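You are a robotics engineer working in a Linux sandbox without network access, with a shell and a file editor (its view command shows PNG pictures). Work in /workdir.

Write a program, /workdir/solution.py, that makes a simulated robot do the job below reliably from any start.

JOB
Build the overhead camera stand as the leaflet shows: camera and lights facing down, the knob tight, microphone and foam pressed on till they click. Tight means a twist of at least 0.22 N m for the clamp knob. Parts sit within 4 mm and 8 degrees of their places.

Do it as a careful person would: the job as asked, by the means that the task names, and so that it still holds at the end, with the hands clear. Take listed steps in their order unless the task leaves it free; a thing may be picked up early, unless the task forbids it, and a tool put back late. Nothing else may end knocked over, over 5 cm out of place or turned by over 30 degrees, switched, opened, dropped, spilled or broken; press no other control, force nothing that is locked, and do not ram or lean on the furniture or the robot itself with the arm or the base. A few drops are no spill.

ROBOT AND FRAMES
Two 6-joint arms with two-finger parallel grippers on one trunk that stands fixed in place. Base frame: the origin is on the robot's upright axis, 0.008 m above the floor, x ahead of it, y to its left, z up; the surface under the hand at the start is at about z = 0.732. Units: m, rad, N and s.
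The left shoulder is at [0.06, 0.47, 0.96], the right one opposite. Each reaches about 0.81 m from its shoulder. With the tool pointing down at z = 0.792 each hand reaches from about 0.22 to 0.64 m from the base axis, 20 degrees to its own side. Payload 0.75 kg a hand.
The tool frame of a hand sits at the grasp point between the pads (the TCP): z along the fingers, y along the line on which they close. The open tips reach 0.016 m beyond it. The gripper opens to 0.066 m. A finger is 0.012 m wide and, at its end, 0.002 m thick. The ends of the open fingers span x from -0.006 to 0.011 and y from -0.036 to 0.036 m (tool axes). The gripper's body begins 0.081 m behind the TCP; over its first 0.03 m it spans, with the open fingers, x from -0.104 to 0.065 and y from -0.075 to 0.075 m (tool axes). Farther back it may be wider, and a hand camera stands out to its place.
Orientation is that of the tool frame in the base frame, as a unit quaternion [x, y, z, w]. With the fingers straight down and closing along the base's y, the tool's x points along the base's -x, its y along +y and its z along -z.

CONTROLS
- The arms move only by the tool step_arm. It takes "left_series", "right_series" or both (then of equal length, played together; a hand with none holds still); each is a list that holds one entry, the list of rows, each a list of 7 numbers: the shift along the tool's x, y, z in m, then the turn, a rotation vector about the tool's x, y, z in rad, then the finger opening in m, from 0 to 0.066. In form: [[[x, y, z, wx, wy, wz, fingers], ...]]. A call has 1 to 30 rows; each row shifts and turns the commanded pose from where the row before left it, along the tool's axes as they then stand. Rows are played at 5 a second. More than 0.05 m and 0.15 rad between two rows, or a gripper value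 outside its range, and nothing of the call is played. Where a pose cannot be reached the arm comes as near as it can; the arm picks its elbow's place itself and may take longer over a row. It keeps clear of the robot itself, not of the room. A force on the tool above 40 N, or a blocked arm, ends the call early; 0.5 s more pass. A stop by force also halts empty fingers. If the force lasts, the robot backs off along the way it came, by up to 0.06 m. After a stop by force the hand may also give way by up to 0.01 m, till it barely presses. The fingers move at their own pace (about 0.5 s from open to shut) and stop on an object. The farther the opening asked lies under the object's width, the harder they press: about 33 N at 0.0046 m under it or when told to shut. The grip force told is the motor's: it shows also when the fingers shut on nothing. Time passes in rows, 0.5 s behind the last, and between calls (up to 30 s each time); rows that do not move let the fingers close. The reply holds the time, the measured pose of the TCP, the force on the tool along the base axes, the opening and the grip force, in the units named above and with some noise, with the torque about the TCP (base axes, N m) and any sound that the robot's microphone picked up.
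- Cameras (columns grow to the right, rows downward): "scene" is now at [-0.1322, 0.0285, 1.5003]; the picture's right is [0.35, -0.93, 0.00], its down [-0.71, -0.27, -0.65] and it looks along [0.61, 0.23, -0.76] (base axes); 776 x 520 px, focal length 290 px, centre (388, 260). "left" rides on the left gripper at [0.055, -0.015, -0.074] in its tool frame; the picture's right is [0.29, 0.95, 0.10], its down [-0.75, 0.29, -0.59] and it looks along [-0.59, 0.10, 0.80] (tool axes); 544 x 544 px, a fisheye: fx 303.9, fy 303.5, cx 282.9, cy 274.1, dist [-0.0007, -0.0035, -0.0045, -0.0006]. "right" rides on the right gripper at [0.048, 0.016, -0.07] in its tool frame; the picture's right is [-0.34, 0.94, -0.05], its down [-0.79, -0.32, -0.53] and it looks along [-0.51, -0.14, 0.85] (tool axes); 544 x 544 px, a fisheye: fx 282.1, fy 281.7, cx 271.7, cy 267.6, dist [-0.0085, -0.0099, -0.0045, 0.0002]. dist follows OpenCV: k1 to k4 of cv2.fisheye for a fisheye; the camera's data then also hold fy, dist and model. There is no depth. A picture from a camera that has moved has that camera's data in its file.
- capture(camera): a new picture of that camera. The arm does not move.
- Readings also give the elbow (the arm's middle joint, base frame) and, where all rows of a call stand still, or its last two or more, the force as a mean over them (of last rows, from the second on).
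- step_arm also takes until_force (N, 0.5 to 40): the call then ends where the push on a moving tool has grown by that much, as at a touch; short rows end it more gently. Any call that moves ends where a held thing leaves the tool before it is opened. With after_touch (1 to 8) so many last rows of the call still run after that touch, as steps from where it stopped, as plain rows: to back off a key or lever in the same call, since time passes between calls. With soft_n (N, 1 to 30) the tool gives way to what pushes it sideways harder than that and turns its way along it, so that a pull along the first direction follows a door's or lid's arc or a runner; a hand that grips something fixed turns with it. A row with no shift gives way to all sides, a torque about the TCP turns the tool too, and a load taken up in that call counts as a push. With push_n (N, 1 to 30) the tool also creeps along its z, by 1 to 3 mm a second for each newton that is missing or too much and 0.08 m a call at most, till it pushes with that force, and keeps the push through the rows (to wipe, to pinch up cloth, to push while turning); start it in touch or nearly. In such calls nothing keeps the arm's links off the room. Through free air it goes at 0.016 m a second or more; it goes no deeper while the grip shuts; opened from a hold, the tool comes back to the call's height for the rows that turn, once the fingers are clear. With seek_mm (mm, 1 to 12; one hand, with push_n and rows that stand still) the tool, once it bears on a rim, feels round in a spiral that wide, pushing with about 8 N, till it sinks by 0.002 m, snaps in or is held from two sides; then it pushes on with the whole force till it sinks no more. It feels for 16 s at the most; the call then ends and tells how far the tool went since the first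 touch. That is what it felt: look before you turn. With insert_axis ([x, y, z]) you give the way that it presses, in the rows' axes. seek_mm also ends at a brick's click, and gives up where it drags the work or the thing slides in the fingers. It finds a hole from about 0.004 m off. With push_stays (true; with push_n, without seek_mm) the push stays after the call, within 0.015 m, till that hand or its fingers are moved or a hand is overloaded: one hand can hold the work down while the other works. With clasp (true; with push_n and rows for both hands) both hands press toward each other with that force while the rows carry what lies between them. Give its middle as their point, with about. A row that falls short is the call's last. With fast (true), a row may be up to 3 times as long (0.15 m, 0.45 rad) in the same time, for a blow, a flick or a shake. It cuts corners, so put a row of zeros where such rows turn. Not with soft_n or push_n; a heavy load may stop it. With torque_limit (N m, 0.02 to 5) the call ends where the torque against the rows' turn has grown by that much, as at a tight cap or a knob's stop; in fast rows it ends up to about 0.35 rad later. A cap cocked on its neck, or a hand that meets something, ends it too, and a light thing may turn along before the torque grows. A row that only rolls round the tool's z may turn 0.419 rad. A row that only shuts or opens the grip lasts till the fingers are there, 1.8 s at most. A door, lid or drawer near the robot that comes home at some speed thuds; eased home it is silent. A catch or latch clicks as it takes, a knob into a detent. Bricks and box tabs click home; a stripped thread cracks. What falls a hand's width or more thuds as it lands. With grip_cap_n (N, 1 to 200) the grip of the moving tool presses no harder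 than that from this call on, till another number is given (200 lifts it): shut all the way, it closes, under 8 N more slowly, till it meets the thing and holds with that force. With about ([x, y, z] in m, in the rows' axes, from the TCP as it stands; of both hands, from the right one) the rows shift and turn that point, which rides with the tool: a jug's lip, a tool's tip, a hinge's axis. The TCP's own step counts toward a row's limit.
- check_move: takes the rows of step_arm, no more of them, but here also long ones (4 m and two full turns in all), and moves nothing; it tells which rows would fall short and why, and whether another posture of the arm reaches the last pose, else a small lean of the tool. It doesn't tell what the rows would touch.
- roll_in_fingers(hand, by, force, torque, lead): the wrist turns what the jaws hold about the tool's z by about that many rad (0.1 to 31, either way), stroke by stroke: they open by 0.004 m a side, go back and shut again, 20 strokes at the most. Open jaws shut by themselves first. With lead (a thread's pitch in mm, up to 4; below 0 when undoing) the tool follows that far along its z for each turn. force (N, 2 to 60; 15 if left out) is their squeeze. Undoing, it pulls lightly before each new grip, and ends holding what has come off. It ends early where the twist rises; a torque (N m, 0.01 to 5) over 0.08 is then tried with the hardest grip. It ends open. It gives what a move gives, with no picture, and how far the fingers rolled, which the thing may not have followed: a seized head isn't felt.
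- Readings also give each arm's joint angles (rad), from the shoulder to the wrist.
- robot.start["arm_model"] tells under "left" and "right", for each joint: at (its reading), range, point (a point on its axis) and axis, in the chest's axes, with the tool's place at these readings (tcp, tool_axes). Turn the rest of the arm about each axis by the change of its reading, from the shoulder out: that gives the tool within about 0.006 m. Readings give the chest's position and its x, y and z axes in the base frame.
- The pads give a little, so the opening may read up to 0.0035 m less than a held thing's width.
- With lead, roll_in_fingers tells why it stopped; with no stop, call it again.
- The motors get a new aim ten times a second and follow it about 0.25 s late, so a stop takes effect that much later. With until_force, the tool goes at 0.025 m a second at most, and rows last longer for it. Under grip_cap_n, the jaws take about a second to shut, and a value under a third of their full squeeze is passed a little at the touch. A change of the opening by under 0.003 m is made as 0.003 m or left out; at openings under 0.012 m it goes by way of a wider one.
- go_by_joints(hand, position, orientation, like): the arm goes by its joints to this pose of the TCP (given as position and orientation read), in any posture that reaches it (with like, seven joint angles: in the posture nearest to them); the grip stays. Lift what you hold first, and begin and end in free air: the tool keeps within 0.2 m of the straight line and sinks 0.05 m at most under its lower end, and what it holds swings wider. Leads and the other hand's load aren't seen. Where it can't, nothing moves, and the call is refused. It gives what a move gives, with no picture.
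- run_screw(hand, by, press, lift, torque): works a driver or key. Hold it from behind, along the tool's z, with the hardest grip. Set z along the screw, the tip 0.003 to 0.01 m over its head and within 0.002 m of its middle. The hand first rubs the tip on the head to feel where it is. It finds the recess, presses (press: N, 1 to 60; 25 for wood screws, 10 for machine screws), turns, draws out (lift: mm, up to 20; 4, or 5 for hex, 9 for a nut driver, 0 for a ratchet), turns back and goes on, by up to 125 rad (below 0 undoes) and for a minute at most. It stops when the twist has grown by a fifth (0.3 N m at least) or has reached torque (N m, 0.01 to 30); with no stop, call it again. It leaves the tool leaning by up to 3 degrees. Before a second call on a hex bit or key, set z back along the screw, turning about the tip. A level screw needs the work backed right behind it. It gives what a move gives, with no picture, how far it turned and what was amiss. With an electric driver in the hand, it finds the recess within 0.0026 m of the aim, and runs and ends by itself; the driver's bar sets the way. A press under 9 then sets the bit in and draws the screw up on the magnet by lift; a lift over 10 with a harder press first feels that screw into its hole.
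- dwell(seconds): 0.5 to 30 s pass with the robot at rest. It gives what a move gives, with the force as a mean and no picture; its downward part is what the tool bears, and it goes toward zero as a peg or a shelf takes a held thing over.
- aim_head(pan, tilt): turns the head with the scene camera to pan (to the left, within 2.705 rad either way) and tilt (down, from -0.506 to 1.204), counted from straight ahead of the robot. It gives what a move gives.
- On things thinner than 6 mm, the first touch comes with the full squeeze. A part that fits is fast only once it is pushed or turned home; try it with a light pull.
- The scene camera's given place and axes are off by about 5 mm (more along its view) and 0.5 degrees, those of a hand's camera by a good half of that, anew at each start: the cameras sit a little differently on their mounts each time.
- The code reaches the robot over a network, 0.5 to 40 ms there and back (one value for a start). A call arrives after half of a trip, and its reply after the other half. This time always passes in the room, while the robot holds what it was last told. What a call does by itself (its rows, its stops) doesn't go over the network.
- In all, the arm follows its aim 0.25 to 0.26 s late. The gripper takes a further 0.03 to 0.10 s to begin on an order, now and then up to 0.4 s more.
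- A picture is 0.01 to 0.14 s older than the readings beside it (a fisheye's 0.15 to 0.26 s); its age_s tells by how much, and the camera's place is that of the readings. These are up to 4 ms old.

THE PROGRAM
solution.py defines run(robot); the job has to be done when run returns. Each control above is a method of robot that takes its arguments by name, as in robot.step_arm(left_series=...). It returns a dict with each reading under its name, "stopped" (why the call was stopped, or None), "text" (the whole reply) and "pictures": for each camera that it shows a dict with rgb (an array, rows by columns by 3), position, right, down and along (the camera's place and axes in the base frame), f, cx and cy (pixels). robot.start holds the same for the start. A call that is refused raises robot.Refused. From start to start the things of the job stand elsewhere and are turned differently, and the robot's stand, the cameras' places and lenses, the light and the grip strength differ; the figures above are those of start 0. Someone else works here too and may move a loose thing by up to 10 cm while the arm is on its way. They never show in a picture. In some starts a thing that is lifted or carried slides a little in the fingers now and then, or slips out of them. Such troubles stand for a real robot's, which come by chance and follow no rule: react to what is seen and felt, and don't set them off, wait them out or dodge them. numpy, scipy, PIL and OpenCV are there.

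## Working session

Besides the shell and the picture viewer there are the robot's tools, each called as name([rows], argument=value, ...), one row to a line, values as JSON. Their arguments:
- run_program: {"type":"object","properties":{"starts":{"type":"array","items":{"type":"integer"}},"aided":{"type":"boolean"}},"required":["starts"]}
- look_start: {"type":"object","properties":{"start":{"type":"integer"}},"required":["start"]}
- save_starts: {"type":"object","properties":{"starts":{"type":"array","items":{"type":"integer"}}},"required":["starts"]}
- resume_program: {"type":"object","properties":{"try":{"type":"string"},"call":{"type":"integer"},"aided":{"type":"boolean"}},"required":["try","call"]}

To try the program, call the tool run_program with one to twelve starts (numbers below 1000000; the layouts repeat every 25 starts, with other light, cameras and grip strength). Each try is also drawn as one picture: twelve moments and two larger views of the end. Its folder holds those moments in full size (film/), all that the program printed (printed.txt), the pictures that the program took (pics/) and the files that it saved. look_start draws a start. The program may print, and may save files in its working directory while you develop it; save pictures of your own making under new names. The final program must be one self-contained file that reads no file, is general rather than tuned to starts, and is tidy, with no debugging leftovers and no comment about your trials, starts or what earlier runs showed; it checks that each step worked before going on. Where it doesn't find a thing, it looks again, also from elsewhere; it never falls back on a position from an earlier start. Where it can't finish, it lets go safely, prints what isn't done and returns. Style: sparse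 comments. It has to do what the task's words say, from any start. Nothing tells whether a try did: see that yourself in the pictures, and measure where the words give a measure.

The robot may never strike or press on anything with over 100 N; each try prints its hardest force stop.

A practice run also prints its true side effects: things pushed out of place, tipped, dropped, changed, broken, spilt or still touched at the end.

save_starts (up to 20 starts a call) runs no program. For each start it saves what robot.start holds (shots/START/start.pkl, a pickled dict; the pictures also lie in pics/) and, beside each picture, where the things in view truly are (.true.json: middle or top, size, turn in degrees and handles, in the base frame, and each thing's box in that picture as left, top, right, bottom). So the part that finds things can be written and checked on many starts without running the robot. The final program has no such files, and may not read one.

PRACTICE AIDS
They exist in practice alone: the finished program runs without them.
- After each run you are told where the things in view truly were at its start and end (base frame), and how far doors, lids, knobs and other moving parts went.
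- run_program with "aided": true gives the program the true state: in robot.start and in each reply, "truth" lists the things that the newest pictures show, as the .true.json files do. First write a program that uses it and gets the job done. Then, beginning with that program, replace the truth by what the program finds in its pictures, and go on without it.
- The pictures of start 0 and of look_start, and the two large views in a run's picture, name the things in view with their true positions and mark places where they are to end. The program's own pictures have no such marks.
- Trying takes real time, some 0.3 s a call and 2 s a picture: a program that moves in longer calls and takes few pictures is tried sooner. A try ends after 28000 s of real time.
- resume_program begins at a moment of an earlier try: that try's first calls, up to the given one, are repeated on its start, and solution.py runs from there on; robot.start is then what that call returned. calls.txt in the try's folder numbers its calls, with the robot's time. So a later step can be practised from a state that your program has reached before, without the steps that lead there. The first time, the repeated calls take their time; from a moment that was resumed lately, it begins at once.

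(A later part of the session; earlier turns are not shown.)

```bash
cd /workdir && cat src/e_arm.py src/f_world.py src/g_space.py
```

```text
# ---------------------------------------------------------------- arms

AXES = (2, 1, 1, 2, 1, 2)
LINKS = np.array([(0, 0, 0), (0, 0, 0), (0.05955, 0, 0.3), (0, 0, 0.3), (0, 0, 0), (0, 0, 0), (0, 0, 0.1998)])
LOWEST = np.array([-3.04, -1.8, 0.42, -3.04, -1.8, -3.04])
HIGHEST = np.array([3.04, 1.2, 3.0, 3.04, 2.17, 3.04])
DOWN = pose(np.diag([-1.0, 1, -1]))
WIDEST = 0.066
PINCH = np.array([3.5, 0, 12]) * MM
JERKINESS = np.array([1.0, 1.3, 2.2, 0.9, 1.3, 1.2]) * 1e-3
STIFFNESS = np.array([100, 300, 230, 30, 50, 30])
PLAY = np.array([(0, 6), (0, 0), (9, 7.5), (0, 2.7), (3, 2.3), (0, 4)]) * 1e-3     # each joint's sag and dead band
PLAY_PER_REACH = np.outer(np.arange(6) == 1, [0.045, 0.027])


def chain(root, q):
    """The frames of the six joints and of the tool."""
    frames = [root]
    for j, axis in enumerate(AXES):
        frames.append(frames[-1] @ moved(turn(axis, q[..., j]), LINKS[j]))
    return frames[1:] + [frames[-1] @ pose(p=LINKS[6])]


def twists(frames, point):
    """How each joint shifts a point of the hand and turns it, in the base's axes."""
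    return np.array([np.r_[np.cross(F[:3, a], point - F[:3, 3]), F[:3, a]] for F, a in zip(frames, AXES)]).T


def solve_chain(T):
    """Joint angles for tool poses given from the shoulder: [..., wrist bent down or up, joint]."""
    upper, fore, kink = norm(LINKS[2]), norm(LINKS[3]), np.arctan2(LINKS[2, 0], LINKS[2, 2])
    wrist = apply(T, -LINKS[6])
    cosine = ((wrist ** 2).sum(-1) - upper ** 2 - fore ** 2) / (2 * upper * fore)
    bend = np.arccos(np.clip(cosine, -1, 1))
    q0, q2 = heading(wrist), bend + kink
    q1 = (np.arctan2(norm(wrist[..., :2], axis=-1), wrist[..., 2]) - kink
          - np.arctan2(fore * np.sin(bend), upper + fore * np.cos(bend)))
    M = turn(1, -q1 - q2) @ turn(2, -q0) @ T
    q = np.stack([q0, q1, q2, heading(M[..., 2]), np.arccos(np.clip(M[..., 2, 2], -1, 1)),
                  np.arctan2(M[..., 2, 1], -M[..., 2, 0])], -1)
    return np.stack([q, wrap(q * [1, 1, 1, 1, -1, 1] + [0, 0, 0, np.pi, 0, np.pi])], -2)


def strain(q):
    """How awkward a posture is; infinite where the arm can't work in it."""
    room = np.minimum(q - LOWEST, HIGHEST - q).min(-1)
    cost = (np.maximum(0.9 - q[..., 2], 0) / 0.3) ** 2 + (np.maximum(0.55 - abs(q[..., 4]), 0) / 0.2) ** 2
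    cost = cost + (np.maximum(0.2 - room, 0) / 0.12) ** 2 + (q[..., 3] / 2.2) ** 4
    return np.where((room > 0.04) & (abs(q[..., 4]) > 0.18), cost, np.inf)


class Arm:
    def __init__(self, robot, name, side):
        self.robot, self.name, self.side = robot, name, side
        self.shoulder, self.signs = pose(p=[0.06, 0.47 * side, 0.96]), np.array([-side, 1, 1, -side, 1, -side])
        self.home = np.array([-0.1 * side, -0.45, 1.85, 0, 1.5, 0])
        self.held, self.grasp, self.intent, self.white = None, None, [], np.ones(3)
        self.read(robot.start)
        self.command, self.opening = self.q.copy(), WIDEST
        self.mount = inv(self.rated(self.q)) @ camera_pose(robot.start["pictures"][name])
        self.offsets, self.root, self.slack = np.zeros(6), self.shoulder, np.eye(4)
        self.own_play, self.play_doubt = PLAY.copy(), np.tile(np.diag([3e-3, 1.5e-3]) ** 2, (6, 1, 1))

    def read(self, reply):
        """Takes in a reply; the tool's position refines the coarsely rounded joint angles."""
        q = np.delete(reply[self.name + "_joint angles"], 2) * self.signs
        frames = chain(self.shoulder, q)
        J = twists(frames, frames[-1][:3, 3])[:3]
        self.q = q + J.T @ np.linalg.solve(J @ J.T + 0.04 * np.eye(3), reply[self.name + "_position"] - frames[-1][:3, 3])
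        self.width, self.force = reply[self.name + "_width"], np.array(reply[self.name + "_wrist_force"])
        self.torque, self.reply = np.array(reply[self.name + "_ft_torque"]), reply
        if self.held and any(sound in str(reply.get("heard")) for sound in ("snap", "click")):
            self.held.clicked = True

    def play(self, q):
        return (self.own_play + PLAY_PER_REACH * norm(chain(np.eye(4), q)[3][:2, 3])).T

    def rated(self, q):
        return chain(self.shoulder, q)[-1]

    def frames(self, q):
        frames = chain(self.root, q + self.offsets)
        return frames[:-1] + [frames[-1] @ self.slack]

    @property
    def pose(self):
        return self.frames(self.q)[-1]

    @property
    def pinch(self):
        return apply(self.pose, PINCH)

    def eye(self, q):
        return self.frames(q)[-1] @ self.mount

    def postures(self, T):
        return solve_chain(inv(self.root) @ T @ inv(self.slack)) - self.offsets

    def joints(self, T, near):
        both = self.postures(T)
        both = near + wrap(both - near)
        return both[abs(both - near).sum(1).argmin()]

    def line(self, q, T, pitch=0.01):
        """The joint angles along the straight way from posture q to pose T."""
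        start = self.frames(q)[-1]
        d = gap(start, T)
        count = int(np.ceil(max(norm(d[:3]) / pitch, norm(d[3:]) / min(0.1, 8 * pitch), 1e-3)))
        path = [q]
        for k in range(count):
            path.append(self.joints(start @ step(d * (k + 1) / count), path[-1]))

    def send(self, commands, opening=None, **options):
        self.opening = self.opening if opening is None else float(np.clip(opening, 0, WIDEST))
        run_up = np.linspace(self.command, commands[0], 2 + int(abs(commands[0] - self.command).sum() / 0.07))
        commands = np.vstack([run_up[1:-1], commands])
        poses = self.rated(np.vstack([self.command, commands]))
        rows = [gap(A, B).tolist() + [self.opening] for A, B in zip(poses, poses[1:])]
        for first in range(0, len(rows), 30):
            try:
                self.read(self.robot.step_arm(**{self.name + "_series": [rows[first:first + 30]]}, **options))
            except self.robot.Refused as refusal:
                raise Trouble(f"the {self.name} arm's move was refused: {refusal}") from refusal
            self.command = commands[:first + 30][-1].copy()
            remarks = [remark for remark in ("out of reach", "leant on something") if remark in self.reply["text"]]
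            if reason := self.reply["stopped"] or ", ".join(remarks):
                self.resync()
                raise Trouble(f"the {self.name} arm stopped: {reason}")

    def resync(self):
        """Gives the arm a known aim that holds it where it is without straining."""
        self.command = self.q - self.play(self.q)[0]
        T = self.rated(self.command)
        like = np.insert(self.command * self.signs, 2, 0)
        try:
            self.read(self.robot.go_by_joints(hand=self.name, position=T[:3, 3].tolist(), like=like.tolist(),
                                              orientation=Rotation.from_matrix(T[:3, :3]).as_quat().tolist()))
        except self.robot.Refused:
            self.play_doubt[:, 0, 0] += 0.01 ** 2

    def set_fingers(self, opening, force=200):
        self.send(np.array([self.command] * 2), opening, grip_cap_n=force)

    def travel(self, stops, speed=1.0):
        """Moves briskly through joint postures."""
        sag, band = self.play(stops[-1])
        stops = np.vstack([self.command, np.array(stops) - sag])
        stops[1:] += np.clip(np.diff(stops, axis=0), -band, band)
        fine = np.vstack([np.linspace(a, b, 40, endpoint=False) for a, b in zip(stops, stops[1:])] + [stops[-1]])
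        T = self.rated(fine)
        D = inv(T[:-1]) @ T[1:]
        effort = np.max([norm(D[:, :3, 3], axis=1) / 0.045, norm(rotvec(D[:, :3, :3]), axis=1) / 0.14,
                         abs(np.diff(fine, axis=0)).max(1) / 0.2], 0)
        to_corner = abs(np.cumsum(effort)[:, None] - np.cumsum(effort)[39::40]).min(1)
        along = np.r_[0, np.cumsum(effort * (1 + 2 * np.exp(-to_corner / 0.6)) / speed + 1e-9)]
        count = int(along[-1] + 3)
        pace = np.minimum(1, np.minimum(np.arange(count) / 2 + 0.5, np.arange(count)[::-1] / 3 + 1 / 6))
        marks = np.cumsum(pace) / pace.sum() * along[-1]
        self.play_doubt[:, 0, 0] = np.maximum(self.play_doubt[:, 0, 0], 2.5e-3 ** 2)
        self.own_play += 0.2 * (PLAY - self.own_play)
        self.send(np.array([np.interp(marks, along, joint) for joint in fine.T]).T)
        self.resync()

    def follow(self, path, free=True, **options):
        """Plays a slow joint path, leading each joint by its friction. In free air the friction is learned."""
        if (path[1:] < LOWEST - 0.01).any() or (path[1:] > HIGHEST + 0.01).any():
            raise Trouble(f"the {self.name} arm can't reach there")
        before, ways = self.q, []
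        for k in range(len(path) - 1):
            ahead = path[k + 1:] - path[k]
            first = ahead[(abs(ahead) > 7e-4).argmax(0), range(6)]
            ways.append(np.where(abs(first) > 7e-4, np.sign(first), ways[-1] if ways else 0))
        ways = np.array([0.8 * ways[0]] + ways)
        sag, band = self.play(path[-1])
        self.send(path - sag + ways * band, **options)
        for j in np.flatnonzero(ways[-1] * free):
            way, stuck = ways[-1, j], abs(self.q[j] - before[j]) < 7e-4
            P, h = self.play_doubt[j], np.array([1, -way])
            P[0, 0] += (1.2e-3 if stuck else 0.7e-3) ** 2
            gain = P @ h / (h @ P @ h + JERKINESS[j] ** 2)
            self.own_play[j] += gain * np.clip(self.q[j] - path[-1, j] - stuck * way * 5e-4, -0.012, 0.012)
            P -= np.outer(gain, h @ P)

    def glide(self, T, speed=0.05, free=True):
        path = self.line(self.q, T, speed / 5)
        self.follow(np.vstack([path[:-1], 0.25 * path[-2] + 0.75 * path[-1], path[-1]]), free)

    def relax(self):
        self.follow(np.array([self.q, self.q]), free=False)

    def push(self, point, force):
        """Loads the soft joints so that a point of the hand presses with about this force and no other."""
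        sag, band = self.play(self.q)
        lead = twists(self.frames(self.q), point)[:3].T @ force / STIFFNESS
        self.send(np.linspace(self.command, self.q - sag + lead + np.clip(3 * lead, -band, band), 4)[1:])

    def error(self, T, point):
        """The shift of a point of the hand and the turn that would bring the tool to T, in the base's axes."""
        now = self.pose
        return np.r_[apply(T, point) - apply(now, point), rotvec(T[:3, :3] @ now[:3, :3].T)]

    def settle(self, T, point, across, up, twist, tries=8):
        """Nudges the fewest and finest joints that bring a point of the hand within the tolerances."""
        weight = 1 / np.array([across, across, up, twist, twist, twist])
        for _ in range(tries):
            error = self.error(T, point) * weight
            if max(norm(error[:2]), abs(error[2]), norm(error[3:])) < 1 or self.force[2] > 9:
                return self.force[2] <= 9
            J = twists(self.frames(self.q), apply(self.pose, point)) * weight[:, None]
            choices = []
            for used in list(itertools.product((0, 1), repeat=6))[1:]:
                A = J * used
                dq = np.linalg.solve(A.T @ A + np.eye(6) / 0.05 ** 2, A.T @ error)
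                dq = np.sign(dq) * np.maximum(abs(dq), 1e-3) * used
                choices.append((((error - J @ dq) ** 2).sum() + ((A * JERKINESS) ** 2).sum(), dq))
            dq = min(choices, key=lambda choice: choice[0])[1]
            self.follow(np.linspace(self.q, self.q + dq, 2 + int(abs(dq).max() / 0.015)))
        return False


# ---------------------------------------------------------------- what is known

class Thing:
    def __init__(self, name, kind):
        self.name, self.kind = name, kind
        self.parent, self.local, self.shape, self.size = None, None, None, 1.0
        self.tried, self.trail, self.score, self.clicked = [], [], 0.0, False

    @property
    def known(self):
        return self.local is not None and (not isinstance(self.parent, Thing) or self.parent.known)

    @property
    def pose(self):
        return self.local if self.parent is None else self.parent.pose @ self.local

    @property
    def middle(self):
        return apply(self.pose, self.shape.middle)

    @property
    def solids(self):
        return placed(self.shape.solids, self.pose)

    @property
    def squashed(self):
        return self.kind.soft and isinstance(self.parent, Arm) and self.parent.width < 0.85 * self.parent.grasp.width

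    @property
    def twins(self):
        """The turns of the part that make no difference."""
        centre = pose(p=self.shape.middle * Z)
        return centre @ self.kind.twins @ inv(centre)

    @property
    def lookalikes(self):
        """Wrong poses that have the same outline as the present one."""
        return [turned(self.pose, rot(np.pi * self.pose[:3, 0]), self.middle)] if self.kind.sides == 2 else []

    def rests(self):
        """The rotations in which the part can lie, the steadiest first."""
        pieces = self.shape.corners
        centre = np.average([piece.mean(0) for piece in pieces], 0, [ConvexHull(piece).volume for piece in pieces])
        outline = apply(spins(1 if self.kind.keyed else 24), self.shape.points).reshape(-1, 3)
        planes = np.unique(ConvexHull(outline).equations.round(6), axis=0)
        heights = -(planes[:, :3] @ centre + planes[:, 3])
        steady = (depth_in([planes], centre + heights[:, None] * planes[:, :3]) > -1e-5) & (heights < 3 * heights.min())
        ups = []
        for up in -planes[steady, :3][np.argsort(heights[steady])]:
            if all(angle(self.kind.twins[:, :3, :3] @ up, other).min() > 0.3 for other in ups):
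                ups.append(up)
        return [swing(up, Z) for up in ups] if self.kind.seat else [np.eye(3)]

    def nearest(self, T):
        """Of the poses that are as good as T, the one that is turned the least against the present one."""
        poses = T @ self.twins
        return poses[(poses * self.pose)[:, :3, :3].sum((1, 2)).argmax()]

    def mistrust(self, grasp):
        """A cost on grasps like those that were tried already."""
        return sum(1.5 * np.exp(-((self.twins @ T - grasp)[:, :3] ** 2 @ [5, 5, 5, 1e4]).sum(1).min()) for T in self.tried)

    def around(self, point, R):
        """The pose with this rotation that has the part's middle at the point."""
        return pose(R, point - R @ self.shape.middle)

    def rides_on(self, other):
        return self is other or self.parent is other or isinstance(self.parent, Thing) and self.parent.rides_on(other)


def doubt_of(shift, spin):
    return np.diag(np.r_[np.broadcast_to(shift, 3), np.broadcast_to(spin, 3)] ** 2)


def slab(x, y, z):
    return np.unique(ConvexHull(list(itertools.product(x, y, z))).equations.round(7), axis=0)


SLACK = doubt_of(0.6 * MM, 0.0025)
DECK = slab((-0.4, 0.2), (-0.8, 0.8), (0, 0.92))


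class World:
    """A Kalman filter over the arms' errors, the kit's scale and the things' poses on their parents."""

    def __init__(self, robot, arms, things):
        self.robot, self.arms, self.things, self.head = robot, arms, things, Head()
< truncated lines 312-369 >
... tilt):
        self.robot.aim_head(pan=pan, tilt=tilt)
        self.head.mount = None
        self.add((self.head, "mount"), doubt_of([0.005, 0.005, 0.01], 0.009))
        return self.capture(self.head)

    def capture(self, arm):
        """A picture taken at rest, since it is older than the readings."""
        if any(each.reply is not self.rest for each in self.arms):
            self.rest = self.robot.dwell(seconds=0.5)
            for each in self.arms:
                each.read(self.rest)
        picture = self.robot.capture(camera=arm.name)["pictures"][arm.name]
        if arm is self.head:
            arm.mount = camera_pose(picture) if arm.mount is None else arm.mount
            return View(picture, arm)
        kept = np.exp(-norm((arm.q - self.last_seen[arm]) * [2, 2, 2, 1, 1, 1]))
        slot = self.slot[arm, "slack"]
        self.P[slot] *= kept
        self.P[:, slot] *= kept
        self.P[slot, slot] += (1 - kept ** 2) * SLACK
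        arm.slack, self.last_seen[arm] = step(kept * gap(np.eye(4), arm.slack)), arm.q
        return View(picture, arm)

    def obscure(self, view, thing):
        """Tells the view what may hide the thing."""
        solids = [s for t in self.things if t.known and t is not thing for s in placed(t.shape.solids[t.kind.floors:], t.pose)]
        solids += [s for arm in self.arms if arm is not view.camera for s in arm_solids(arm, arm.q)]
        view.blockers = view.fingers + placed(solids, inv(view.pose))

    def expect(self, view, thing):
        """Where a fresh view should show the thing, how that depends on the state, and its covariance."""
        T, camera = thing.pose, view.pose
        M = inv(camera) @ T
        J = self.effect(thing, T) - self.effect(view.camera, T)
        J[:, self.slot[view.camera, "mount"]] = -adjoint(inv(M))
        J[:3, 0] = inv(M)[:3, 3]
        M[:3, 3] *= self.drawn_scale / self.scale
        self.obscure(view, thing)
        return M, J, J @ self.P @ J.T + doubt_of(0.02 * MM, 1e-4)

    def match(self, view, thing):
        M, _, S = self.expect(view, thing)
        e, _, normal = view.edges(thing.shape, M)
        if len(e) < 6:
            return Match(M)
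        slopes = view.slopes(M, e[:, :3], normal)[1]
        spread = np.sqrt(np.percentile(((slopes @ S) * slopes).sum(1), 85))
        tries = [(M, (3, 2, 2))]
        if spread > 1:
            tries.append((M, (7, 4, 3, 2)))
        if spread > 2.5:
            start = view.slide(thing.shape, M, int(min(3 * spread, 60))).M
            tries += [(start, (4, 3, 2)), (start, (11, 7, 4, 3, 2))]
        if spread > 10:
            starts = [view.slide(thing.shape, start, 100, 2).M for start in turn(2, [0, -0.09, 0.09]) @ M]
            tries += [(start, (40, 25, 25, 15, 15, 9, 5, 3, 2)) for start in [M, *starts]]
        matches = [view.fit(thing.shape, start, M, S, reaches) for start, reaches in tries]
        for match in matches:
            d = gap(M, match.M)
            match.surprise = d @ np.linalg.solve(S, d)
        return max(matches, key=lambda match: match.score * min(1, match.count / len(e)) - 0.002 * match.surprise)

    def absorb(self, view, thing, match):
        M, J, S = self.expect(view, thing)
        self.update(J, S, gap(M, match.M), match.information)

    def pin(self, thing, change, information):
        """Takes it as measured that a thing's pose on its parent is off by this step."""
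        J = np.eye(len(self.P))[self.slot[thing, "local"]]
        S = J @ self.P @ J.T + doubt_of(0.02 * MM, 1e-4)
        self.update(J, S, np.linalg.solve(np.linalg.inv(S) + information, information @ change), information)

    def update(self, J, S, change, information):
        gain = self.P @ J.T @ np.linalg.inv(S)
        self.P -= gain @ (S - np.linalg.inv(np.linalg.inv(S) + information)) @ gain.T
        self.P = (self.P + self.P.T) / 2
        dx = gain @ change
        self.scale *= 1 + dx[0]
        for (owner, field), slot in self.slot.items():
            value = getattr(owner, field)
            if value is not None:
                setattr(owner, field, value + dx[slot] if field == "offsets" else value @ step(dx[slot]))
        if abs(self.scale / self.drawn_scale - 1) > 0.002:
            self.redraw()

    def sight_fingers(self, view):
        """Corrects the camera's place on its hand by the look of the fingers."""
        arm, shape = view.camera, finger_shape(view.camera.width)
        M, J = inv(arm.mount), np.zeros((6, len(self.P)))
        J[:, self.slot[arm, "mount"]] = -adjoint(arm.mount)
        S = J @ self.P @ J.T + doubt_of(0.1 * MM, 0.001)
        view.blockers = []
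        match = max((view.fit(shape, start, M, S, reaches) for start in (M, view.slide(shape, M, 30).M)
                     for reaches in ((4, 3, 2), (16, 10, 6, 3, 2))), key=lambda match: match.score)
        view.blockers = view.fingers
        if match.score > 0.4:
            self.update(J, S, gap(M, match.M), match.information / 4)
        return match


def arm_solids(arm, q):
    """The arm's hand and forearm as convex solids in the base frame."""
    frames = arm.frames(q)
    hand, forearm = finger_shape(arm.width), Shape(1)
    for limits in (((-22, 22), (-75, 75), (-108, -80)), ((20, 66), (-26, 26), (-98, -62)),
                   ((-104, -20), (-22, 22), (-140, -96)), ((-30, 30), (-30, 30), (-230, -108))):
        hand.solid(list(itertools.product(*limits)))
    forearm.solid(list(itertools.product((-30, 30), (-30, 30), (-30, 300))))
    return placed(hand.solids, frames[-1]) + placed(forearm.solids, frames[2])


# ---------------------------------------------------------------- free space

@functools.lru_cache(64)
def hand_balls(opening):
    """Balls that cover the hand, as rows of centre and radius in the tool's frame."""
    finger = []
    for z in (15.6, 11, 5, -2, -10, -19, -30):
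        u = (16 - z) / 46
        finger += [(x, y, z, 0.4 + 1.5 * u) for x in np.linspace(-1.3 - 16 * u, 8.4 + 9 * u, 3)
                   for y in (0.4 + 4 * u, 1.6 + 20 * u)]
    finger += [(x, 14, z, 15) for x in (-12, 2, 17) for z in (-46, -66)]
    balls = [(x, k * (y + opening / MM / 2), z, r) for x, y, z, r in finger for k in (-1, 1)]
    balls += [(x, y, -95, 20) for x in (-10, 10) for y in range(-63, 64, 21)]
    balls += [(x, y, z, r) for x, z, r in ((53, -76, 18), (33, -88, 16), (-87, -113, 27), (-52, -125, 24))
              for y in (-12, 12)]
    balls += [(0, 0, -130, 31), (0, 0, -165, 36), (0, 0, -200, 38)]
    return np.array(balls) * MM


def load_balls(thing, local):
    points = thing.shape.edges[:, :3]
    points = points[np.unique((points / 0.008).round(), axis=0, return_index=True)[1]]
    return np.c_[apply(local, points), np.full(len(points), 2 * MM)]


LEVERS = np.array([3, 3, 3, 1, 1, 0.7])
LIFTS = np.array([(0, -a, b, 0, (a - b) / 2, 0) for a, b in ((0.12, 0), (0.25, 0), (0.3, 0.3), (0.45, 0.15), (0.75, 0.4))])


class Space:
    """What one arm has to keep clear of just now."""

    def __init__(self, world, arm, leave_out=(), alone=False):
        self.arm, self.floor, self.board = arm, world.table_height, world.board
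        self.groups = [(t.middle, t.shape.radius, t.solids) for t in world.things
                       if t.known and not t.rides_on(arm) and t not in leave_out]
        self.groups.append((np.zeros(3), 9, world.room))
        for other in world.arms:
            for q in [other.q, *other.intent] if other is not arm and not alone else ():
                frames = other.frames(q)
                load = placed(other.held.shape.solids, frames[-1] @ other.held.local) if other.held else []
                self.groups.append((frames[3][:3, 3], 0.36, arm_solids(other, q) + load))

    def clearance(self, centres, radii, worth=1):
        points = centres.reshape(-1, 3)
        room = np.minimum(points[:, 2] - self.floor, 0.1)
        for middle, radius, solids in self.groups:
            near = np.flatnonzero(((points - middle) ** 2).sum(1) < (radius + 0.065) ** 2)
            for some in np.array_split(near, 1 + len(near) // 8000) if len(near) else ():
                room[some] = np.minimum(room[some], -depth_in(solids, points[some]))
        return ((room.reshape(centres.shape[:-1]) - radii) * worth).min(-1)

    def around_hand(self, T, opening):
        """The hand's clearance, that of its bulky parts counting for less."""
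        balls = hand_balls(opening)
        return self.clearance(apply(T, balls[:, :3]), balls[:, 3], np.where(balls[:, 3] > 0.01, 0.3, 1))

    def around_forearm(self, q):
        return self.clearance(apply(self.arm.frames(q)[2], np.outer(np.linspace(0.05, 0.27, 6), Z)), 0.038)

    def around_arm(self, q):
        """The clearance of the hand, its load and the forearm in each posture."""
        arm, balls = self.arm, hand_balls(self.arm.width)
        if arm.held:
            balls = np.vstack([balls, load_balls(arm.held, arm.held.local)])
        return np.minimum(self.clearance(apply(arm.frames(q)[-1], balls[:, :3]), balls[:, 3]), self.around_forearm(q))

    def lookouts(self, point, distance, elevation=55 * DEG, bearing=None, across=np.zeros(3)):
        """Postures from which the hand's camera sees a point, the best first; across is a line of sight to avoid."""
        arm = self.arm
        outward = heading(point - arm.shoulder[:3, 3])
        far, high, side, roll, lean = (a.ravel() for a in np.meshgrid(
            distance * np.array([1, 1.25, 1.6, 2.1]), np.arange(10, 86, 15) * DEG, np.arange(-80, 81, 20) * DEG,
            np.array([0, -50, 50, -100, 100, -150, 150]) * DEG, np.array([12, 24]) * DEG))
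        T = turn(2, outward + side) @ turn(1, high - np.pi / 2) @ DOWN
        eyes = point - far[:, None] * T[:, :3, 2]
        T = T @ turn(2, roll) @ turn(1, lean)
        T = moved(T, eyes - apply(T, arm.mount[:3, 3]))
        q = arm.postures(T)
        cost = 4 * np.log(far / distance) + ((high - elevation) / 0.4) ** 2 + 3 * (unit(point - eyes) @ across) ** 2
        cost += (side / 1.5) ** 2 if bearing is None else (wrap(outward + side - bearing) / 0.4) ** 2
        cost = (cost[:, None] + 0.5 * strain(q) + 0.35 * abs(q - arm.q).max(-1)).ravel()
        order = np.argsort(cost)[:np.isfinite(cost).sum()]
        solids = [s for middle, radius, group in self.groups for s in group if depth_in([s], point[None])[0] < -0.02]
        for some in np.array_split(order, 1 + len(order) // 30) if len(order) else ():
            postures = q.reshape(-1, 6)[some]
            yield from postures[(self.around_arm(postures) > 0.025) & ~hidden(solids, point, eyes[some // 2], 4 * MM)]


class Route:
    """Joint postures that lead an arm to a goal through free space."""

    def __init__(self, space, goal):
        self.space, self.arm, self.ends = space, space.arm, np.array([space.arm.q, goal])
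        self.room_at_ends = space.around_arm(self.ends)
        for self.margin in (0.028, 0.011, 0.0045):
            self.stops = self.shortest()
            if self.stops is not None:
                return self.ease() if self.arm.held else None
        raise Trouble(f"no free way for the {self.arm.name} arm")

    def free(self, q):
        """Which of the postures keep the margin; near the ends less will do."""
        least = np.minimum(0.65 * self.room_at_ends, self.room_at_ends - 4e-5 / self.margin)
        away = np.maximum(norm((q[:, None] - self.ends) * LEVERS, axis=2) - 0.25, 0)
        return self.space.around_arm(q) > np.minimum((least + 1.5 * self.margin * away).min(1), self.margin)

    def open_between(self, a, b):
        return self.free(np.linspace(a, b, 2 + int(norm((b - a) * LEVERS) / 0.08))).all()

    def waypoints(self):
        arm = self.arm
        for q in self.ends:
            T = arm.frames(q)[-1]
            backed = [arm.joints(moved(T, up * Z - back * T[:3, 2]), q)
                      for back, up in ((0.04, 0), (0.09, 0), (0.15, 0), (0, 0.04), (0, 0.1), (0.05, 0.05),
                                       (0.08, 0.08 * T[2, 2]), (0.16, 0.12 * T[2, 2]))]
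            yield from backed + [p + lift for p in (q, backed[1]) for lift in LIFTS]
            for far, up in ((0.04, 0.002), (0.08, 0.01), (0.12, 0.04), (0.12, 0.15)) if self.margin < 0.02 else ():
                yield from (arm.joints(moved(T, far * side + up * Z), q) for side in spins(12)[:, :3, 0])
        for between in np.linspace(*self.ends, 5)[1:-1]:
            yield from [*between + LIFTS, np.r_[arm.home[:3], between[3:]]]

    def shortest(self):
        stops = np.clip(list(self.waypoints()), LOWEST + 0.05, HIGHEST - 0.05)
        stops = np.vstack([self.ends, stops[self.free(stops)]])
        lengths = norm((stops[:, None] - stops) * LEVERS, axis=2)
        queue, reached = [(0, 0, [0])], set()
        while queue:
            _, gone, way = heapq.heappop(queue)
            if way[-1] in reached or len(way) > 1 and not self.open_between(*stops[way[-2:]]):
                continue
            if way[-1] == 1:
                return stops[way]
            reached.add(way[-1])
            for i, length in enumerate(gone + 0.3 + lengths[way[-1]]):
                heapq.heappush(queue, (length + lengths[i, 1], length, way + [i]))
        return None

    def risk(self, ways):
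        """The ways' lengths, weighted by the harm of a fall: worse from higher up and near the table's edge."""
        held, legs = self.arm.held, np.diff(ways, axis=1)
        T = self.arm.frames(ways[:, :-1] + np.linspace(0.125, 0.875, 4).reshape(4, 1, 1, 1) * legs)[-1]
        place = apply(inv(self.space.board.pose) @ T @ held.local, held.shape.middle)
        to_edge, height = np.maximum(place[..., 1] + 0.2, 0), np.maximum(place[..., 2], 0.07)
        harm = height * (8 + 120 * np.exp(-to_edge / (0.6 * height)))
        return (norm(legs * LEVERS, axis=2) * (0.5 + harm.mean(0))).sum(1)

    def ease(self):
        """Bends the way so that the load travels low and well over the table."""
        chance, way = np.random.default_rng(0), self.stops
        counts = 1 + (norm(np.diff(way, axis=0) * LEVERS, axis=1) / 0.9).astype(int)
        way = np.vstack([np.linspace(a, b, n, endpoint=False) for a, b, n in zip(way, way[1:], counts)] + [way[-1]])
        for spread, i in itertools.product(np.geomspace(0.4, 0.1, 8), range(1, len(way) - 1)):
            options = np.tile(way[i - 1:i + 2], (100, 1, 1))
            options[1:, 1] += spread * (chance.normal(size=(99, 6)) / LEVERS * chance.random((99, 1))
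                                        + chance.random((99, 2)) @ (way[[i - 1, i + 1]] - way[i]))
            risks = self.risk(options)
            risks[((options[:, 1] < LOWEST + 0.04) | (options[:, 1] > HIGHEST - 0.04)).any(1)] = np.inf
            better = options[np.argsort(risks)[:(risks < risks[0]).sum() + 1]]
            for a, b, c in better[self.free(better[:, 1])][:12:2]:
                if self.open_between(a, b) and self.open_between(b, c):
                    way[i] = b
                    break
        self.stops = way
```

```bash
cd /workdir && sed -n 84,150p src/f_world.py && cat src/h_plan.py
```

```text
class World:
    """A Kalman filter over the arms' errors, the kit's scale and the things' poses on their parents."""

    def __init__(self, robot, arms, things):
        self.robot, self.arms, self.things, self.head = robot, arms, things, Head()
        keys = [(arm, field) for arm in arms for field in ("offsets", "root", "slack", "mount")]
        keys += [(self.head, "mount")] + [(thing, "local") for thing in things]
        self.slot = {key: slice(6 * i + 1, 6 * i + 7) for i, key in enumerate(keys)}
        self.P = np.zeros((6 * len(keys) + 1,) * 2)
        self.P[0, 0] = 0.03 ** 2
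        self.scale, self.drawn_scale, self.table_height = 0.97, None, 0.74
        self.last_seen, self.rest = {arm: arm.q for arm in arms}, None
        self.board, self.room = things[0], [DECK, slab((-1, 2), (0.57, 1), (0, 2))]
        for arm in arms:
            self.add((arm, "offsets"), doubt_of([0.02, 0.01, 0.012], [0.045, 0.035, 0.03]))
            self.add((arm, "root"), doubt_of(1.5 * MM, 0.002))
            self.add((arm, "slack"), SLACK)
            self.add((arm, "mount"), doubt_of(2.6 * MM, 0.006))
        self.redraw()

    def add(self, key, doubt):
        self.P[self.slot[key], self.slot[key]] += doubt

    def redraw(self):
        self.drawn_scale = self.scale
        for thing in self.things:
            thing.shape = Shape(self.scale * thing.size, thing.kind.pitch)
            thing.kind.draw(thing.shape)
            thing.shape.finish()

    def put(self, thing, T, doubt, parent=None):
        """Forgets what was known of a thing and starts from pose T."""
        for arm in self.arms:
            arm.held = thing if arm is parent else None if arm.held is thing else arm.held
        thing.parent, thing.local = parent, T if parent is None else inv(parent.pose) @ T
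        slot = self.slot[thing, "local"]
        self.P[slot], self.P[:, slot] = 0, 0
        self.loosen(thing, doubt)

    def forget(self, thing):
        if thing.known:
            thing.trail.append(np.r_[thing.middle[:2], self.table_height + 0.02])
        self.put(thing, None, doubt_of(0, 0))

    def loosen(self, thing, doubt, pivot=None):
        A = adjoint(pose(p=thing.shape.middle if pivot is None else pivot))
        A[:, 5] *= thing.kind.sides > 0
        self.add((thing, "local"), A @ doubt @ A.T)

    def effect(self, owner, frame):
        """How the state moves an arm's tool or a thing, as a step in the axes of frame."""
        J, back = np.zeros((6, len(self.P))), inv(frame)
        while isinstance(owner, Thing):
            J[:, self.slot[owner, "local"]] = adjoint(back @ owner.pose)
            owner = owner.parent
        if owner in self.arms:
            frames = owner.frames(owner.q)
            J[:, self.slot[owner, "offsets"]] = np.array([adjoint(back @ F)[:, 3 + a] for F, a in zip(frames, AXES)]).T
            J[:, self.slot[owner, "root"]] = adjoint(back @ owner.root)
            J[:, self.slot[owner, "slack"]] = adjoint(back @ frames[-1])
        return J

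    def aim_head(self, pan, tilt):
        self.robot.aim_head(pan=pan, tilt=tilt)
        self.head.mount = None


# ---------------------------------------------------------------- grasps

GAPS = np.array([14, 10, 7]) * MM       # how much wider than a part the fingers open, from roomy to tight
HOVERS = np.array([22, 15, 9]) * MM     # how high above a place a part is brought before it is lowered
SKEWS = np.array([0, -15, 15, -30, 30]) * DEG


class Grasp:
    """The tool's pose in a part's frame, with the part's width between the fingers."""

    def __init__(self, T, width, cost=0.0, firm=True):
        self.T, self.width, self.cost, self.firm = T, width, cost, firm
        self.openings = np.minimum(width + GAPS, WIDEST)

    def fits(self, thing):
        balls = np.vstack([hand_balls(self.openings[0]), hand_balls(self.width + (1.5 if self.firm else 7) * MM)])
        return (depth_in(thing.shape.solids, apply(self.T, balls[:, :3])) + balls[:, 3]).max() < 0


def grasps_of(thing, scale, rough):
    """The pinches of a part at every lean of the hand. Rough ones are skewed and serve only to carry it."""
    grasps, kind = [], thing.kind
    for rank, (middle, axis, width, beyond) in enumerate(kind.grips):
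        for y, skewed in itertools.product((axis, -axis)[:1 + kind.sides % 2], SKEWS if rough and kind.keyed else [0]):
            upright = pose(p=np.array(middle) * scale * MM) @ turn(2, skewed) @ pose(np.c_[np.cross(y, -Z), y, -Z])
            back = pose(p=np.array([-3.5, 0, beyond - 16 - 11 * abs(skewed)]) * MM)
            tools = upright @ turn(1, np.arange(-180, 180, 2.5 if rough and not skewed else 7.5) * DEG) @ back
            grasps += [Grasp(T, width * scale * MM * (1 + 0.7 * abs(skewed)), 0.6 * rank + 6 * abs(skewed), not skewed)
                       for T in tools]
    return grasps


class Place:
    """A pose of a part, with what it costs each arm to have it there in each grasp."""

    def __init__(self, thing, T, rise=0.0, drop=0.0, cost=0.0):
        self.T, self.rise, self.drop, self.cost = T, rise, drop, cost
        self.poses = T @ thing.twins

    def rate(self, arm, grasps, floor):
        """Costs by grasp, twin and wrist posture, leaving obstacles aside."""
        tools = self.poses @ np.array([grasp.T for grasp in grasps])[:, None]
        lean = angle(tools[..., :3, 2], -Z)
        usable = lean < np.where(tools[..., 2, 3] - floor > 0.08, 95 * DEG, 62 * DEG)
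        usable &= norm(apply(tools, -LINKS[6]) - arm.shoulder[:3, 3], axis=-1) < 0.605
        cost = np.full(lean.shape + (2,), np.inf, np.float32)
        T = tools[usable]
        q, above = arm.postures(T), arm.postures(moved(T, (self.rise + HOVERS[0]) * Z))
        cost[usable] = (np.maximum(strain(q), 0.7 * strain(above)) + (lean[usable, None] / (32 * DEG)) ** 2
                        + np.where(abs(q - above).max(-1) < 1, 0, np.inf))
        return cost

    def room(self, space, tools, opening, hover):
        """The hand's clearance at the place and on its ways in and out."""
        tools = moved(tools, self.drop * Z)
        ways = [tools @ pose(p=-u * hover * Z) for u in (0, 1, 2.2)]
        ways += [moved(tools, u * (self.rise - self.drop + hover) * Z) for u in (0.5, 1)]
        return space.around_hand(np.array(ways), opening).min(0)

    def crowding(self, space, grasp, twins):
        """What the obstacles add to those costs."""
        tools = self.poses[twins] @ grasp.T
        roomy, tight = (self.room(space, tools, grasp.openings[k], HOVERS[k]) for k in (0, -1))
        tight = np.minimum(tight, 0.3 * space.around_forearm(space.arm.postures(tools)[:, 0]))
        cost = 3 * np.exp(-np.maximum(tight, -MM) / (1.5 * MM)) + 1.5 * np.exp(-np.maximum(roomy, 0) / (2 * MM))
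        cost += sum(2 * (space.around_hand(tools @ pose(p=-back * Z), grasp.openings[-1]) < 0) for back in (0.07, 0.1))
        return np.where(tight > -MM, cost, np.inf)


class Stance:
    """One way of having a part at a place: the arm, its grasp and posture, and the part's pose."""

    def __init__(self, place, space, grasp, twin, branch, cost):
        self.place, self.arm, self.grasp, self.twin, self.cost = place, space.arm, grasp, twin, cost
        self.T = place.poses[twin]
        tool = self.T @ grasp.T
        self.q = self.arm.postures(tool)[branch]
        self.opening, self.hover = max(itertools.product(grasp.openings, HOVERS), key=lambda pair: (
            min(place.room(space, tool, *pair), 2.5 * MM) + 0.1 * sum(pair)))


class Planner:
    """Finds the cheapest chain of grasps that brings a part to one of its goals, by way of other places."""

    REGRIP = 5.0

    def __init__(self, world, thing, goals, stops=(), lift=0.0, rough=False):
        self.thing, self.spaces = thing, {arm: Space(world, arm, [thing], alone=True) for arm in world.arms}
        grasps = grasps_of(thing, world.scale, rough)
        self.holder = thing.parent if thing.parent in world.arms else None
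        if self.holder:
            grasps.append(Grasp(inv(thing.local), self.holder.grasp.width, np.inf, self.holder.grasp.firm))
        self.holds = list(itertools.product(world.arms, grasps))
        self.places = [*goals, *stops] + ([] if self.holder else [Place(thing, thing.pose, lift)])
        self.goals = len(goals)
        self.tables = [np.concatenate([place.rate(arm, grasps, world.table_height) for arm in world.arms])
                       for place in self.places]
        self.best = np.array([table.min((1, 2)) for table in self.tables])
        self.best[:self.goals, [not grasp.firm for _, grasp in self.holds]] = np.inf
        self.effort = np.array([grasp.cost + thing.mistrust(grasp.T) for grasp in grasps] * 2)
        self.checked, self.stances = set(), []

    def chain(self):
        """The cheapest list of (place, hold) by the present costs."""
        extra = np.array([place.cost for place in self.places])
        taking = self.best + self.effort
        remaining = np.where(np.arange(len(self.places)) < self.goals, extra, np.inf)
        for _ in range(4):
            holding = (self.best + remaining[:, None]).min(0)
            remaining[self.goals:] = (extra + self.REGRIP + (taking + holding).min(1))[self.goals:]
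        holding = (self.best + remaining[:, None]).min(0)
        links, place = [], len(self.places) - 1
        if self.holder:
            hold = max(i for i, (arm, _) in enumerate(self.holds) if arm is self.holder)
            place, total = (self.best[:, hold] + remaining).argmin(), holding[hold]
            links.append((place, hold))
        else:
            total = remaining[place] - self.REGRIP
        while np.isfinite(total) and place >= self.goals:
            hold = (taking[place] + holding).argmin()
            links.append((place, hold))
            place = (self.best[:, hold] + remaining).argmin()
            links.append((place, hold))
        return links, total

    def solve(self):
        """Checks the cheapest chains for obstacles till one stands, and returns its cost."""
        while True:
            links, total = self.chain()
            if not np.isfinite(total):
                return total
            if self.checked.issuperset(links):
                for p, h in links:
                    (arm, grasp), choice = self.holds[h], divmod(self.tables[p][h].argmin(), 2)
                    self.stances.append(Stance(self.places[p], self.spaces[arm], grasp, *choice, self.best[p, h]))
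                return total
            for p, h in set(links) - self.checked:
                (arm, grasp), costs = self.holds[h], self.tables[p][h]
                twins = np.flatnonzero(np.isfinite(costs).any(1))
                costs[twins] += self.places[p].crowding(self.spaces[arm], grasp, twins)[:, None]
                self.best[p, h] = costs.min()
                self.checked.add((p, h))
                if np.isfinite(grasp.cost) and not grasp.fits(self.thing):
                    self.best[:, h] = np.inf
```

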